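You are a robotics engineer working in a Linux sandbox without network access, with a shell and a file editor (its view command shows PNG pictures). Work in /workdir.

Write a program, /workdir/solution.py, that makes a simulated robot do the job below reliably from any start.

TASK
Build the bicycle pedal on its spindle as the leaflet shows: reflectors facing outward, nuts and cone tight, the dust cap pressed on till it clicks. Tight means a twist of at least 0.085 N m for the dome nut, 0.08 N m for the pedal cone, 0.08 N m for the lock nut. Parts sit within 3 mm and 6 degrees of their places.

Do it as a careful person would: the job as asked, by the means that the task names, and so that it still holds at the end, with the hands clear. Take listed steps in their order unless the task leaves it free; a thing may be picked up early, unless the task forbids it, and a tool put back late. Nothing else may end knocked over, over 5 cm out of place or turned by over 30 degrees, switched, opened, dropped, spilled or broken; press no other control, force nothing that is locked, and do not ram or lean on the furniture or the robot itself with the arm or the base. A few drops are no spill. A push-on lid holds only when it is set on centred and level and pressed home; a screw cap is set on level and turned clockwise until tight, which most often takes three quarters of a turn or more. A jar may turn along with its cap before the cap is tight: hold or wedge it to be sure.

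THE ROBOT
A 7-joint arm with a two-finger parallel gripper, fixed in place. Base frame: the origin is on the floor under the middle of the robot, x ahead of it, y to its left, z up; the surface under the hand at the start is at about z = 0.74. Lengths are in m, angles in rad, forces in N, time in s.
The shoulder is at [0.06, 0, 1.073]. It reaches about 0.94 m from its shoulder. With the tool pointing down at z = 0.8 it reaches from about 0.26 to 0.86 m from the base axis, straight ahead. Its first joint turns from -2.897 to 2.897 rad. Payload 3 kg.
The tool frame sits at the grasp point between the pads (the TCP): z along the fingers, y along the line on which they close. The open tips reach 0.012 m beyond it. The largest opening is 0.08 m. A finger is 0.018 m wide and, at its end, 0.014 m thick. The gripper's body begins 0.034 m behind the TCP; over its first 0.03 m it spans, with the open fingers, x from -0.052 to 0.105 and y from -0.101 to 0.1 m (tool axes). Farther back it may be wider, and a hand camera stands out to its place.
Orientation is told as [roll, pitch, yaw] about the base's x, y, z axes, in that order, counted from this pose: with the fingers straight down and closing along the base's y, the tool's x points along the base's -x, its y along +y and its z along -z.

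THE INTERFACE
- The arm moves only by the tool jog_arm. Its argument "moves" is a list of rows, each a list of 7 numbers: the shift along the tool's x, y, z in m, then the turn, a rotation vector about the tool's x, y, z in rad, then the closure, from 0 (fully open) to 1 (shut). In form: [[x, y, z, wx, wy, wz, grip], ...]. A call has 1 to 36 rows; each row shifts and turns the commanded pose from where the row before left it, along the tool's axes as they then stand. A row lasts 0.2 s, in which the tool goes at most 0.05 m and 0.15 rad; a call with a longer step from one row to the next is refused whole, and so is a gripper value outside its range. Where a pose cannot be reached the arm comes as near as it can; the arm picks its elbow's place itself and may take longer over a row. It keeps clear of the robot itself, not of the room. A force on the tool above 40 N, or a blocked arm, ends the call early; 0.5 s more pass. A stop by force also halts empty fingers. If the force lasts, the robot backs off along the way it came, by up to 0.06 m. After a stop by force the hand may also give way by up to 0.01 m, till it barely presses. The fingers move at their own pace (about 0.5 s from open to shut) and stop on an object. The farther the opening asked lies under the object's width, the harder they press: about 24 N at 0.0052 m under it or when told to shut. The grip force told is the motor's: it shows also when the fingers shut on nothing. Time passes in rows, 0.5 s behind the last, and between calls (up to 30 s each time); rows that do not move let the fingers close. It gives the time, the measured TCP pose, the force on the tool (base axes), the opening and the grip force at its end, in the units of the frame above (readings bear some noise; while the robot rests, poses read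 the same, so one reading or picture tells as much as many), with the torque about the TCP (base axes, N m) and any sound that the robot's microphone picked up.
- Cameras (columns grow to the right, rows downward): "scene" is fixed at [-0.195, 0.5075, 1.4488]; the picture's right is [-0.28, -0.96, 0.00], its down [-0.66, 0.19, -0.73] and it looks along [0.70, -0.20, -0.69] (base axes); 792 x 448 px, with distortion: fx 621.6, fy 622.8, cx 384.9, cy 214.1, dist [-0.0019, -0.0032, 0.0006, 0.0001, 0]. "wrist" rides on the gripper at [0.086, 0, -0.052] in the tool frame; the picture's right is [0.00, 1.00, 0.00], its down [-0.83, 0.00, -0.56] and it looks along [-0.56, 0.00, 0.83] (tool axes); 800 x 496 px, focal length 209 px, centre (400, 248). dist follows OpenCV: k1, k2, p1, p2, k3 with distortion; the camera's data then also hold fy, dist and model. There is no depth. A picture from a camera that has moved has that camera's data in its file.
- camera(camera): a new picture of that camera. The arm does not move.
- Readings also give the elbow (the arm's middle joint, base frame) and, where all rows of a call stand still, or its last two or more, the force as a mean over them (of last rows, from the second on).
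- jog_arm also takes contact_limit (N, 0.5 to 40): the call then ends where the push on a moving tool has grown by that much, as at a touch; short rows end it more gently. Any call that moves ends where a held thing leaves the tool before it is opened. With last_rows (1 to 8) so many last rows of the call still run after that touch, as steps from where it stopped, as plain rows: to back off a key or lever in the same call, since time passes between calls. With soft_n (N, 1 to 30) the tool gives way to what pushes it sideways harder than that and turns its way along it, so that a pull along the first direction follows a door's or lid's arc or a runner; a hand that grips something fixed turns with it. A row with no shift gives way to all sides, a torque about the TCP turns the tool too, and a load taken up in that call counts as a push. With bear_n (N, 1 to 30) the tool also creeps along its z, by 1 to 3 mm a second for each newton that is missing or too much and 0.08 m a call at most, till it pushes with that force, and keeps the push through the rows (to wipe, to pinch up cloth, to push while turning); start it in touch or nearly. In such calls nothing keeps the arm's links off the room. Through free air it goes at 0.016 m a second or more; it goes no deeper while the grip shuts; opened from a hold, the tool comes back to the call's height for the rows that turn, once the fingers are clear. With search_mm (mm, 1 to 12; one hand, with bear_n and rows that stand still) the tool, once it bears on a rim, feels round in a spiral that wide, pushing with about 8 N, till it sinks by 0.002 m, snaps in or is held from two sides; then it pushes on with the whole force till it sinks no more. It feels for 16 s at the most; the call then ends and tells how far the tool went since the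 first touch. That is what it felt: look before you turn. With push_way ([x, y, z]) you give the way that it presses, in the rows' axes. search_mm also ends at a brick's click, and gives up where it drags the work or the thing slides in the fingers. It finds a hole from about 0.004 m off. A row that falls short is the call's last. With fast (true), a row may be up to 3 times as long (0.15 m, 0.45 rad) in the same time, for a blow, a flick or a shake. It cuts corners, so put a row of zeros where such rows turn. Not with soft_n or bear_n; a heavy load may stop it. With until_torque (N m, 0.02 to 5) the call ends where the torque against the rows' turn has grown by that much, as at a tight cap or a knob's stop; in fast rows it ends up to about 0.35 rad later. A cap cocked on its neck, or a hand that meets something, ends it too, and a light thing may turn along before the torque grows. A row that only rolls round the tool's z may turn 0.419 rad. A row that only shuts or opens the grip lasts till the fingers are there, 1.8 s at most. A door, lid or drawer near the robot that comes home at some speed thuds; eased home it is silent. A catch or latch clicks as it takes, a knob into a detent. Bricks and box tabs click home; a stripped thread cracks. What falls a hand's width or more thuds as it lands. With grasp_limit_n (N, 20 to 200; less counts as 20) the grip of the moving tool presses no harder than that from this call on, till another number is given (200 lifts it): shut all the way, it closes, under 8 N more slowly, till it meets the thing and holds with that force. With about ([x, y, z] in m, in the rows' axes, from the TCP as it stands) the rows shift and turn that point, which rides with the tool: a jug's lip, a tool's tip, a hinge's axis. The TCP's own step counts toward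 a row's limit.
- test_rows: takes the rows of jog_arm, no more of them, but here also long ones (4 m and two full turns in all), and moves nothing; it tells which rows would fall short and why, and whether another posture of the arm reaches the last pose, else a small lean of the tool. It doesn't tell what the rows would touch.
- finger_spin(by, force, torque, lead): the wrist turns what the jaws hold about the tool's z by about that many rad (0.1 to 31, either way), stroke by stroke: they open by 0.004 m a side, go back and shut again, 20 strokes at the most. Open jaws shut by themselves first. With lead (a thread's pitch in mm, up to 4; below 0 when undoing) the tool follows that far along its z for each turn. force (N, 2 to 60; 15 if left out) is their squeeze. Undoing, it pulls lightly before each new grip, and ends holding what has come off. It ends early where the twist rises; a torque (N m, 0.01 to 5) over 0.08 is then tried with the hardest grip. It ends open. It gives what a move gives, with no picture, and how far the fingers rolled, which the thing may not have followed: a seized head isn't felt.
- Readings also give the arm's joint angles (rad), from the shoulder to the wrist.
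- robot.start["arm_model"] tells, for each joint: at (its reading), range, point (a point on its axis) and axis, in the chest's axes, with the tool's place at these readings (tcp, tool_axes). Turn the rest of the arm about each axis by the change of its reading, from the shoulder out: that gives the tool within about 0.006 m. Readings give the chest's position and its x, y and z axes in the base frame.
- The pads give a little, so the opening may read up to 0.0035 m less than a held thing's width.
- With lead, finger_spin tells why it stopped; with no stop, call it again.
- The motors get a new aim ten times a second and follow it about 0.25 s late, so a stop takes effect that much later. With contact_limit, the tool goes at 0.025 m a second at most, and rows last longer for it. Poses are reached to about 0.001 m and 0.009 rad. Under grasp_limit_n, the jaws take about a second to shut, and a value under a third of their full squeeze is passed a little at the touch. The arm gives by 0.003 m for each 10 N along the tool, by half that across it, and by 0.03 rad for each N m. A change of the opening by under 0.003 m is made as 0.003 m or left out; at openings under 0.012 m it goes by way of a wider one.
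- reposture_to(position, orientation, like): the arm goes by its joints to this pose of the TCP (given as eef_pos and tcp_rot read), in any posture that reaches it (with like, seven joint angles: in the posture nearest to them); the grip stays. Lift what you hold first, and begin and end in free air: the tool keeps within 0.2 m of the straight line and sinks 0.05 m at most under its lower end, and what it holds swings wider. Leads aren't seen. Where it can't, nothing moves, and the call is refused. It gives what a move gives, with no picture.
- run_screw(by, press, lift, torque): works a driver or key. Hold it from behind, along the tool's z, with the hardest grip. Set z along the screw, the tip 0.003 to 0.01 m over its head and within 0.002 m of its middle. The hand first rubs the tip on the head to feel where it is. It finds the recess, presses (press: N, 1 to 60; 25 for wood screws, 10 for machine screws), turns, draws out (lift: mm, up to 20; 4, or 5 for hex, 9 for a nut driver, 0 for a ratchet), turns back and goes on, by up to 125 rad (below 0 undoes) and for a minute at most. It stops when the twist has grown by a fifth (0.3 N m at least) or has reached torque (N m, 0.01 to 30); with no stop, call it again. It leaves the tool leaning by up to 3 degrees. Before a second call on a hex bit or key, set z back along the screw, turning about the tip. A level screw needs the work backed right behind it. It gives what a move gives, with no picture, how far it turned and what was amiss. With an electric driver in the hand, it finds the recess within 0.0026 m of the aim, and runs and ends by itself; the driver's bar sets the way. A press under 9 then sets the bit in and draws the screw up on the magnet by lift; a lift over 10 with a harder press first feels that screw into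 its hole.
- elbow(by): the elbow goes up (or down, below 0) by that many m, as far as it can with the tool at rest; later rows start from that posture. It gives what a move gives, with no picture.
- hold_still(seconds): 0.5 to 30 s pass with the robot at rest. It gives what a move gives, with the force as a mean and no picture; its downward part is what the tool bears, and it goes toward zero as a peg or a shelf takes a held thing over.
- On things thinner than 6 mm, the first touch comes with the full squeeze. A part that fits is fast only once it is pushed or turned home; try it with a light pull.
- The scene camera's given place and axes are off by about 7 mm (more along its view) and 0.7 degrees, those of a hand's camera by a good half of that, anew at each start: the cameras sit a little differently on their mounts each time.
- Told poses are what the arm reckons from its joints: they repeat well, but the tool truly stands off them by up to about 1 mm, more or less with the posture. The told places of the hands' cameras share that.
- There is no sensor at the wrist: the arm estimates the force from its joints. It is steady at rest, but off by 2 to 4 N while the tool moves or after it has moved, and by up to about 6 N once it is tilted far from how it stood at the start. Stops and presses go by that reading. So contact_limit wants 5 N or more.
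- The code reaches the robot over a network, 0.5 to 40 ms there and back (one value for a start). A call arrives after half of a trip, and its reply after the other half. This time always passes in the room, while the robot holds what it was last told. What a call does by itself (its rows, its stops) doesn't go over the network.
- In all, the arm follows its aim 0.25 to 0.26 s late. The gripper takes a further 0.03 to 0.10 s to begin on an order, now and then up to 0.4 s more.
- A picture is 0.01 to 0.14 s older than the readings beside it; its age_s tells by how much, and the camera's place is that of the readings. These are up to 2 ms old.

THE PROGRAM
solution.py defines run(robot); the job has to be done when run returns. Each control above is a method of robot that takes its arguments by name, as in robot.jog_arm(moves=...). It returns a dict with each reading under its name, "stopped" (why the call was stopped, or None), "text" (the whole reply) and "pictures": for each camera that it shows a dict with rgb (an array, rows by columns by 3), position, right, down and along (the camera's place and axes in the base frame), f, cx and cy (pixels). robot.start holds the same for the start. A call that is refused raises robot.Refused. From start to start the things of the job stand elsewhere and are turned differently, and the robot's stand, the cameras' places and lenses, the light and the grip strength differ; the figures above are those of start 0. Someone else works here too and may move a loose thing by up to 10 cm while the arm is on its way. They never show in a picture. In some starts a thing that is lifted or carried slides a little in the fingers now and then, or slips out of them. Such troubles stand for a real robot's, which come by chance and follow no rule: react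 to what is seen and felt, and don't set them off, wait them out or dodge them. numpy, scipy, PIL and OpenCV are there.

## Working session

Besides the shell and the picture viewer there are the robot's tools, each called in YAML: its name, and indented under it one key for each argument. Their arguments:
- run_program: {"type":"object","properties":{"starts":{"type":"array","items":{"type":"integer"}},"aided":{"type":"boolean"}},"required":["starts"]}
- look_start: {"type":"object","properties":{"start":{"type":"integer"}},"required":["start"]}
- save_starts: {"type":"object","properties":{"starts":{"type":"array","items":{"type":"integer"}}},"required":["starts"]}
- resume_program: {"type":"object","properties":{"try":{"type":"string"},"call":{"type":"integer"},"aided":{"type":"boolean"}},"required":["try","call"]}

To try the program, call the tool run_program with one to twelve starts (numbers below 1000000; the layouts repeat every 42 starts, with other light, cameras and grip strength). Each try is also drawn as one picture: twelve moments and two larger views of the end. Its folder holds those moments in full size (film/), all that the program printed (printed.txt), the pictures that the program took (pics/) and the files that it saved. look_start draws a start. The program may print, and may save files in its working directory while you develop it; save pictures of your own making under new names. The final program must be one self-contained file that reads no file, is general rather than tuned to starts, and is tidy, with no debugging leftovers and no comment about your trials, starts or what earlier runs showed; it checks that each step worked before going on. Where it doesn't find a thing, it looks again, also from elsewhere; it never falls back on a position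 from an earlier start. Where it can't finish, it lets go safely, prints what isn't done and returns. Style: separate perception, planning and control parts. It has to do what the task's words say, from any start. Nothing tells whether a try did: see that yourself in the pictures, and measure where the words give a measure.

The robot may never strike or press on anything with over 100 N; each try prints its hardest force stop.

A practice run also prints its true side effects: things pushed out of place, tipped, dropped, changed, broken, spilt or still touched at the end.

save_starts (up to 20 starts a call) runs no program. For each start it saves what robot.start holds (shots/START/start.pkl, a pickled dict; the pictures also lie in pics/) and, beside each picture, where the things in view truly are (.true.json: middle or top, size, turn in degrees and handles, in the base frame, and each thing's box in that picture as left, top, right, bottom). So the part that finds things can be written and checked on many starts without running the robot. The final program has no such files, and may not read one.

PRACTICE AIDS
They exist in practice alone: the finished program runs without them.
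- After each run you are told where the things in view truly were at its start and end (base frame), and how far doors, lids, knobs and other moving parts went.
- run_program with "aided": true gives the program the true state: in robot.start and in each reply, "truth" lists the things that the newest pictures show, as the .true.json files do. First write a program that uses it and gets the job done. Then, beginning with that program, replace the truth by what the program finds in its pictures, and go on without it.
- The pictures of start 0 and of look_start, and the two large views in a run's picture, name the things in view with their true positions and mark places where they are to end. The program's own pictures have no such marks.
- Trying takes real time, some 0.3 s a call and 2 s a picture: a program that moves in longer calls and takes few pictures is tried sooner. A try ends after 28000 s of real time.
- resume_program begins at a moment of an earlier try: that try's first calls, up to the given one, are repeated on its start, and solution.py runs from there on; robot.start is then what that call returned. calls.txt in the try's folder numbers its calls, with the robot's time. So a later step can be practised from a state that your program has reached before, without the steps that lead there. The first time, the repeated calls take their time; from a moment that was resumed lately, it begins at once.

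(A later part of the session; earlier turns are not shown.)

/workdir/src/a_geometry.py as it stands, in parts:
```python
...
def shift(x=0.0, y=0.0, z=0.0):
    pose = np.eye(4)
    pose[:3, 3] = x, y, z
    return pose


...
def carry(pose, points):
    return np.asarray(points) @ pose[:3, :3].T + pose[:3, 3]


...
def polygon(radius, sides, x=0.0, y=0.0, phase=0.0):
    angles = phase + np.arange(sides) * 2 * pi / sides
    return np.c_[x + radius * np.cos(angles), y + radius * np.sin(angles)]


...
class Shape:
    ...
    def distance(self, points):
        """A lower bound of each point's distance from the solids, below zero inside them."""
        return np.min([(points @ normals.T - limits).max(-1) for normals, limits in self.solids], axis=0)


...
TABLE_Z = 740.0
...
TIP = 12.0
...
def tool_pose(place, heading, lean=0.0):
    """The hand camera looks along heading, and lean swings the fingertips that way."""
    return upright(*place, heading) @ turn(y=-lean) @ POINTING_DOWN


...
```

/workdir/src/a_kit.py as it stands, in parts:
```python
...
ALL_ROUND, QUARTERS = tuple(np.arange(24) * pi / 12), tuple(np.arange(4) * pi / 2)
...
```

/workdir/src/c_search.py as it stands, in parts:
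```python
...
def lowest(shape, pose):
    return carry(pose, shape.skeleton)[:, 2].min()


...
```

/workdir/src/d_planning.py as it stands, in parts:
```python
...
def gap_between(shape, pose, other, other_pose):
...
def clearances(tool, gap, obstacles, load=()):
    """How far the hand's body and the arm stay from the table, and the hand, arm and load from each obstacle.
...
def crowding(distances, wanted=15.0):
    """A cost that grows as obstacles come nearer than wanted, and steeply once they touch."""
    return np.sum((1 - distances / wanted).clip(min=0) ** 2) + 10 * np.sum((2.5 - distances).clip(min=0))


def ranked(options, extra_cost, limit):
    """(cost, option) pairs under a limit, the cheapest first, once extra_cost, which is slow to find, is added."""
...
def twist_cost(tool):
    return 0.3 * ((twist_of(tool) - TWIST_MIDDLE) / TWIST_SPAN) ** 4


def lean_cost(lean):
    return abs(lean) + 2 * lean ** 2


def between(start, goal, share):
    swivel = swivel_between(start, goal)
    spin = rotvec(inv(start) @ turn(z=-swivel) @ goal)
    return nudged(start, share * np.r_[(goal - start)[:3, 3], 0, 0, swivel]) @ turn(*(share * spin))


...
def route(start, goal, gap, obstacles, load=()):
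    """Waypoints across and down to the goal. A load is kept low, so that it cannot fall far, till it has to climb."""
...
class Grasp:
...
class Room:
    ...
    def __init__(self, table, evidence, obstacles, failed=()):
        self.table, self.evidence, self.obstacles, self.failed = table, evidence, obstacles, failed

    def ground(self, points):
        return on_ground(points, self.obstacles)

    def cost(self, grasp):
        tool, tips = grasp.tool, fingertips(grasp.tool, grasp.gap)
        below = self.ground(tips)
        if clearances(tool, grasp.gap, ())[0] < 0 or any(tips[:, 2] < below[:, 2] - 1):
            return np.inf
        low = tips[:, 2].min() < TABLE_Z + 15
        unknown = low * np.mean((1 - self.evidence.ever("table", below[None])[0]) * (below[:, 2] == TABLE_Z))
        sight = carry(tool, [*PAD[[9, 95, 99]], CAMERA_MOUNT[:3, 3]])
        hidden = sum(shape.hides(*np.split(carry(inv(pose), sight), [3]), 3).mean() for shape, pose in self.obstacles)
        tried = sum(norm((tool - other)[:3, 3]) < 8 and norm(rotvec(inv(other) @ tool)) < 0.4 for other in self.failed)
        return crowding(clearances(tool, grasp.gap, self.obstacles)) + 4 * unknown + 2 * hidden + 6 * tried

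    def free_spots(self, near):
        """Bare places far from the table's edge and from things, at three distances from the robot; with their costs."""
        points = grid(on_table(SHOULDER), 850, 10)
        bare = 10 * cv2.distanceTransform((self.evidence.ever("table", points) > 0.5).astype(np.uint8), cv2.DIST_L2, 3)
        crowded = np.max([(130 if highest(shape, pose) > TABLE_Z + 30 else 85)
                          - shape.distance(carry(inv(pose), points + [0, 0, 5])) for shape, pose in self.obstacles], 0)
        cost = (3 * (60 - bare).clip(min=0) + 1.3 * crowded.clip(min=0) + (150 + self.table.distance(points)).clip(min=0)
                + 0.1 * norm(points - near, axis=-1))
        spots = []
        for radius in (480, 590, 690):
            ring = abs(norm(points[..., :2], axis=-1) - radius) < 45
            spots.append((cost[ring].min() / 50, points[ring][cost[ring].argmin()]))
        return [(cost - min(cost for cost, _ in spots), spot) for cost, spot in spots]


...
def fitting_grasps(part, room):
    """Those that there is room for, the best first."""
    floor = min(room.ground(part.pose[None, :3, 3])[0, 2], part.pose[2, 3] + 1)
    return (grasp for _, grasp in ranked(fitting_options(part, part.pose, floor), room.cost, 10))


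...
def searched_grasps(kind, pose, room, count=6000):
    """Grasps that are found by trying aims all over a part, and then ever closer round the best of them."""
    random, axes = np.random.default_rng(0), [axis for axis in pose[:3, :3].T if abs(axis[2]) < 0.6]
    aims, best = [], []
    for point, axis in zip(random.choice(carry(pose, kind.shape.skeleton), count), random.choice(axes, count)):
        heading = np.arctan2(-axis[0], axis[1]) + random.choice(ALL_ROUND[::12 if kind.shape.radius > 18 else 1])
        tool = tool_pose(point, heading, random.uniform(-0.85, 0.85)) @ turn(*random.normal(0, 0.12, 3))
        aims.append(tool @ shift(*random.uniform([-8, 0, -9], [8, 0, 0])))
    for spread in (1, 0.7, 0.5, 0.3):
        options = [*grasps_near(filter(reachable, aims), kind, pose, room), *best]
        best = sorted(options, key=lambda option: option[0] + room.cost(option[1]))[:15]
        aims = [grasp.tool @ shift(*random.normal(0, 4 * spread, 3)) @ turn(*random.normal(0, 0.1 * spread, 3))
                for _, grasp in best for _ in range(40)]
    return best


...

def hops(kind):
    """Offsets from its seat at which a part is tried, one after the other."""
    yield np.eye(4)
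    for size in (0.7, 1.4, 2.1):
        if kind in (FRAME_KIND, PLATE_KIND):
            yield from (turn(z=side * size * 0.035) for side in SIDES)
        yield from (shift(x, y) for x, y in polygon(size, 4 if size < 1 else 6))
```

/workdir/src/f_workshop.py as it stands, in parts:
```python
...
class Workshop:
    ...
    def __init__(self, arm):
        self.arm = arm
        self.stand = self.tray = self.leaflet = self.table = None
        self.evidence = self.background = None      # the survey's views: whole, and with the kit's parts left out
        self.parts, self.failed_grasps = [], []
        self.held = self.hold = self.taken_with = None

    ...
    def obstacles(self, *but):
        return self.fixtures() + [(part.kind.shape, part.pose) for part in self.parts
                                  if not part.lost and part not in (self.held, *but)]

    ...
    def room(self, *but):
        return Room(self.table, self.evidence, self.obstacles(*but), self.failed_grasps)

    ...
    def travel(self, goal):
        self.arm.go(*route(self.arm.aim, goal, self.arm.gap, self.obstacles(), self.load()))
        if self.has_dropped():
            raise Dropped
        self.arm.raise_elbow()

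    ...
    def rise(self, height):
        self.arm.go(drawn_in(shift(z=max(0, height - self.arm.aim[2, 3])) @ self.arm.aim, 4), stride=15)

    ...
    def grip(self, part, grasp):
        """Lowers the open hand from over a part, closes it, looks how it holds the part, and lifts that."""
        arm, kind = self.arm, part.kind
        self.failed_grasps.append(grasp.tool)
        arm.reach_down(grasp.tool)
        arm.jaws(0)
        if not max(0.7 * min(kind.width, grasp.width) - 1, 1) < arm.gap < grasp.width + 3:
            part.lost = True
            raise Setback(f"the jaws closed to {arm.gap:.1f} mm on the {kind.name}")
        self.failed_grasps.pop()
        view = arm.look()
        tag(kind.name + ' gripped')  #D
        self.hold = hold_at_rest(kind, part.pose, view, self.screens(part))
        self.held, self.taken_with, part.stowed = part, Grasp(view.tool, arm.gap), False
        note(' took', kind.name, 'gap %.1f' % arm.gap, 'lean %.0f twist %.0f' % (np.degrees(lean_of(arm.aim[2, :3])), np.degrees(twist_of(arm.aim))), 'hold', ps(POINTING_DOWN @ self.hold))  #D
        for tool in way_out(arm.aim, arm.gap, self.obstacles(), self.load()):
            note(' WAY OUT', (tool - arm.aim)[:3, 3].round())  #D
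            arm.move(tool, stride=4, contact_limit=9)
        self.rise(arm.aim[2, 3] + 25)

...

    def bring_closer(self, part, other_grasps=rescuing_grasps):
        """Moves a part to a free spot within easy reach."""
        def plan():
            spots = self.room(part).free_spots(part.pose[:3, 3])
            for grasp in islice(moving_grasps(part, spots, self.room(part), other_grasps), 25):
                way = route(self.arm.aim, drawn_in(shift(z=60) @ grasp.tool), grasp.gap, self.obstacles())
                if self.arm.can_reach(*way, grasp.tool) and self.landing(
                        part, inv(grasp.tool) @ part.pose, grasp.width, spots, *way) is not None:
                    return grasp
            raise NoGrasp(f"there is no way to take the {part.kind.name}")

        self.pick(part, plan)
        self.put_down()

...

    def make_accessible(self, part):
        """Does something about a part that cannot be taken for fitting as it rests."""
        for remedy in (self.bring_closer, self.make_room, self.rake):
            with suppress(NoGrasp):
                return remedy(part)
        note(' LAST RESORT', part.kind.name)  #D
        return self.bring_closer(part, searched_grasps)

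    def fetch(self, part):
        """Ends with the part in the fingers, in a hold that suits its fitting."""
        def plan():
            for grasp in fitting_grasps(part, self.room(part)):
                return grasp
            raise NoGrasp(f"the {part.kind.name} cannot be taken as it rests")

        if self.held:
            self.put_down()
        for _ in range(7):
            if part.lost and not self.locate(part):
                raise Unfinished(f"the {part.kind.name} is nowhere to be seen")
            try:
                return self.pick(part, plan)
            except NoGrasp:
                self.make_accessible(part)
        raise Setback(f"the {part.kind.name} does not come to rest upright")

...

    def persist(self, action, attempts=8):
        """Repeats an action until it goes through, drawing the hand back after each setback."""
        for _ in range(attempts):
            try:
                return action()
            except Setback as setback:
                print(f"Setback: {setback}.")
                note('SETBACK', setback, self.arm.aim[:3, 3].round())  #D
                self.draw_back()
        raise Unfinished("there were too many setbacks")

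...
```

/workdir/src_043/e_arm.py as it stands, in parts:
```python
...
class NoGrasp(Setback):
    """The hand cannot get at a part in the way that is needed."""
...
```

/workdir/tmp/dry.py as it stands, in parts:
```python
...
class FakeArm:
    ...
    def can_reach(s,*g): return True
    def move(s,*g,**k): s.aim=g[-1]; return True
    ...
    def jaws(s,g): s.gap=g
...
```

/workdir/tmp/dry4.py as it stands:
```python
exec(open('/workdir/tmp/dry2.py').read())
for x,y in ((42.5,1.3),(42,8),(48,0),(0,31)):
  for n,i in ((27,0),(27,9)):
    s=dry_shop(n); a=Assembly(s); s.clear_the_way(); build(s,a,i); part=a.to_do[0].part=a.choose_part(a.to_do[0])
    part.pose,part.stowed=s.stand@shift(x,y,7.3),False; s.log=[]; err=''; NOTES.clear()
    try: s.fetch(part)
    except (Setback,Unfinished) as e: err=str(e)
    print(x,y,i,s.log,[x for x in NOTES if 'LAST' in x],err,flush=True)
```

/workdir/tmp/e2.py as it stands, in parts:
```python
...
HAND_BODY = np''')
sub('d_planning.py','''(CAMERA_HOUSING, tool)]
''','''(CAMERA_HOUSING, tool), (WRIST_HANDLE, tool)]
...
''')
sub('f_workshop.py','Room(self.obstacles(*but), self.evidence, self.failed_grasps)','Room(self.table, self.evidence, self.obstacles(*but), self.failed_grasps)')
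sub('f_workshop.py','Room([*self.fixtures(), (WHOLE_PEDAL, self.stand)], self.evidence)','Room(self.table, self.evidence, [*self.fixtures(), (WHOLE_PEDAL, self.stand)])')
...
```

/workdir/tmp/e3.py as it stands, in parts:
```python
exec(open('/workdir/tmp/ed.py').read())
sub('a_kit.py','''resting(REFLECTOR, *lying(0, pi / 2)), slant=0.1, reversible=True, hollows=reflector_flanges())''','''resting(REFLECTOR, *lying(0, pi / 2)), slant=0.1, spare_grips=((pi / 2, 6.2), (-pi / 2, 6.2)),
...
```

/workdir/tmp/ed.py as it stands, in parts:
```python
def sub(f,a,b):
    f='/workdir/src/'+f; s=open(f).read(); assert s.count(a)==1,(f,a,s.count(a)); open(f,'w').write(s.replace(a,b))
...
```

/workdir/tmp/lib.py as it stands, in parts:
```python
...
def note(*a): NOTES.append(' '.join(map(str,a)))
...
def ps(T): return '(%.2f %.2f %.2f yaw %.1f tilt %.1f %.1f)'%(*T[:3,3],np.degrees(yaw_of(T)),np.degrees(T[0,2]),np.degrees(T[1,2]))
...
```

```bash
cd /workdir; cat > tmp/e4.py <<'E'
exec(open('/workdir/tmp/ed.py').read())
sub('d_planning.py','''        self.table, self.evidence, self.obstacles, self.failed = table, evidence, obstacles, failed
''','''        self.table, self.evidence, self.obstacles, self.failed = table, evidence, obstacles, failed
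        self.overhanging = [thing for thing in obstacles if lowest(*thing) > TABLE_Z + 37]
''')
sub('d_planning.py','''    def cost(self, grasp):
''','''    def cost(self, grasp):
        """Of bringing the hand straight down to a grasp."""
''')
sub('d_planning.py','''        return crowding(clearances(tool, grasp.gap, self.obstacles)) + 4 * unknown + 2 * hidden + 6 * tried
''','''        above = min(clearances(shift(z=rise) @ tool, grasp.gap, self.overhanging).min() for rise in (15, 40))
        return (crowding(clearances(tool, grasp.gap, self.obstacles)) + 10 * max(0, 2.5 - above)
                + 4 * unknown + 2 * hidden + 6 * tried)
''')
sub('d_planning.py','''        """Bare places far from the table's edge and from things, at three distances from the robot; with their costs."""
''','''        """Bare places away from the table's edge and from things, at three distances from the robot; with costs."""
''')
sub('d_planning.py','''        cost = (3 * (60 - bare).clip(min=0) + 1.3 * crowded.clip(min=0) + (150 + self.table.distance(points)).clip(min=0)
                + 0.1 * norm(points - near, axis=-1))
''','''        cost = (3 * (60 - bare).clip(min=0) + 1.3 * crowded.clip(min=0)
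                + (150 + self.table.distance(points)).clip(min=0) + 0.1 * norm(points - near, axis=-1))
''')
sub('d_planning.py','''def hops(kind):''','''def dragging_strokes(part, room):
    """Poses by which the shut fingertips come to a part, bear on its top, and draw it out into the open."""
    def gap(way):
        return min(gap_between(shape, shift(*way) @ part.pose, *thing) for thing in room.obstacles)

    def further_cost(tools):
        passing = (between(*tools[:2], 0.5), tools[1], between(*tools[1:], 0.25), between(*tools[1:], 0.6))
        return max(*(room.cost(Grasp(tool, 0, 0)) for tool in tools[::2]),
                   *(crowding(clearances(tool, 0, room.obstacles)) for tool in passing))

    shape, options = part.kind.shape, []
    points = carry(part.pose, shape.skeleton)
    top = points[points[:, 2] > points[:, 2].max() - 1].mean(0)
    ways = [np.r_[step, 0] for size in (45, 80, 120) for step in polygon(size, 24)]
    ways = [way for way in ways if room.table.distance(top + way) < -50 and all(
        gap(share * way + [0, 0, 2]) > min(gap([0, 0, 2]), 1) - 1 for share in np.linspace(0, 1, 13))]
    costs = [norm(way) / 60 + max(0, 18 - gap(way - [0, 0, points[:, 2].min() - TABLE_Z])) / 3 for way in ways]
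    for heading, lean in product(ALL_ROUND, (0, 0.2, -0.2, 0.45, -0.45, 0.7, 0.9)):
        tool = tool_pose(top, heading, lean) @ shift(-9 * np.sign(lean), 0, -TIP)
        tried = any(norm(tool - other) < 1 for other in room.failed)
        for cost, way in sorted(zip(costs, ways), key=lambda pair: pair[0])[:6]:
            tools = shift(z=5) @ tool @ shift(z=-40), tool, shift(*way) @ tool
            if all(map(reachable, tools)):
                options.append((cost + lean_cost(lean) + twist_cost(tool) + 3 * tried, tools))
    return (tools for _, tools in ranked(options, further_cost, 25))


def hops(kind):''')
sub('f_workshop.py','''        self.failed_grasps.pop()
''','''        self.failed_grasps = []
''')
between('f_workshop.py','    def make_accessible','    def fetch','''    def drag(self, part):
        """Draws a part out of a corner, with the shut fingertips bearing on it."""
        arm = self.arm
        for above, start, end in islice(dragging_strokes(part, self.room(part)), 12):
            if arm.can_reach(*route(arm.aim, above, 0, self.obstacles()), start, end):
                note(' DRAG', ps(start), (end - start)[:3, 3].round())  #D
                self.rise(TABLE_Z + 110)
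                arm.jaws(0)
                self.travel(above)
                part.lost, self.failed_grasps = True, [start]
                arm.move(shift(z=4) @ start, stride=4, contact_limit=9)
                arm.move(shift(z=-4) @ start, shift(z=-4) @ start, stride=1.5, contact_limit=6)
                start, way = shift(z=-1.5) @ arm.aim, shift(*(end - start)[:3, 3])
                arm.move(start, start, sync=False)
                arm.move(way @ start, way @ start, stride=3, contact_limit=15)
                part.pose = way @ part.pose
                return self.rise(arm.aim[2, 3] + 40)
        raise NoGrasp(f"there is no way to take the {part.kind.name}")

    def make_accessible(self, part):
        """Does something about a part that cannot be taken for fitting as it rests."""
        remedies = self.bring_closer, self.make_room, self.rake, partial(self.bring_closer, others=searched_grasps)
        for remedy in (self.drag, *remedies) if len(self.failed_grasps) > 2 else (*remedies, self.drag):
            with suppress(NoGrasp):
                return remedy(part)
        raise NoGrasp(f"there is no way to take the {part.kind.name}")

''')
sub('f_workshop.py','''    def bring_closer(self, part, other_grasps=rescuing_grasps):''','''    def bring_closer(self, part, others=rescuing_grasps):''')
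sub('f_workshop.py','''self.room(part), other_grasps), 25)''','''self.room(part), others), 25)''')
sub('f_workshop.py','''            for grasp in fitting_grasps(part, self.room(part)):
                return grasp
            raise NoGrasp(f"the {part.kind.name} cannot be taken as it rests")
''','''            grasp = next(fitting_grasps(part, self.room(part)), None)
            if grasp is None or len(self.failed_grasps) > 2:
                raise NoGrasp(f"the {part.kind.name} cannot be taken as it rests")
            return grasp
''')
sub('f_workshop.py','attempts=8','attempts=10')
sub('d_planning.py','''    random, axes = np.random.default_rng(0), [axis''','''    note(' LAST RESORT', kind.name)  #D
    random, axes = np.random.default_rng(0), [axis''')
E
python3 tmp/e4.py; sh mkfinal.sh; python3 - <<'E'
exec(open('/workdir/tmp/lib.py').read())
for lean in (.4,-.4):
    t=tool_pose((0,0,0),0,lean)@shift(-9*np.sign(lean),0,-TIP); print(carry(t,[[-9,0,TIP],[9,0,TIP]]).round(1))
E
sed -i "s/if 'LAST' in x/if 'LAST' in x or 'DRAG' in x/" tmp/dry4.py; time python3 tmp/dry4.py
```

```text
unused ['_', '__init__', '__str__', 'run']
undefined []
2522 lines; long: []
[[16.6  0.   7. ]
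 [ 0.   0.   0. ]]
[[  0.    0.    0. ]
 [-16.6   0.    7. ]]
42.5 1.3 0 [] [' LAST RESORT ball race'] there is no way to take the ball race
42.5 1.3 9 [] [' LAST RESORT ball race'] there is no way to take the ball race
42 8 0 [['ball race', 2.7, -0.8, 2, 314], ['ball race', 16.6, -0.8, 0, None]] [' LAST RESORT ball race'] 
42 8 9 [] [' LAST RESORT ball race'] there is no way to take the ball race
48 0 0 [['ball race', 1.3, -0.8, 3, 303], ['ball race', 30.8, -0.8, 0, None]] [' LAST RESORT ball race'] 
48 0 9 [] [' LAST RESORT ball race'] there is no way to take the ball race
0 31 0 [['ball race', 2.4, -1.0, 19, 105], ['ball race', 23.7, -0.8, 0, None]] [' LAST RESORT ball race'] 
0 31 9 [['ball race', 3.9, -1.9, 24, 162], ['ball race', 26.3, -0.8, 0, None]] [' LAST RESORT ball race'] 
real	4m53.970s
user	4m46.570s
sys	0m0.773s
```

```bash
cd /workdir; wc -l src/*.py solution.py; cat tmp/dry4.py
```

```text
   355 src/a_geometry.py
   100 src/a_kit.py
   181 src/b_fitting.py
   490 src/c_search.py
   454 src/d_planning.py
   173 src/e_arm.py
   448 src/f_workshop.py
   361 src/g_job.py
  2521 solution.py
  5083 total
exec(open('/workdir/tmp/dry2.py').read())
for x,y in ((42.5,1.3),(42,8),(48,0),(0,31)):
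  for n,i in ((27,0),(27,9)):
    s=dry_shop(n); a=Assembly(s); s.clear_the_way(); build(s,a,i); part=a.to_do[0].part=a.choose_part(a.to_do[0])
    part.pose,part.stowed=s.stand@shift(x,y,7.3),False; s.log=[]; err=''; NOTES.clear()
    try: s.fetch(part)
    except (Setback,Unfinished) as e: err=str(e)
    print(x,y,i,s.log,[x for x in NOTES if 'LAST' in x or 'DRAG' in x],err,flush=True)
```

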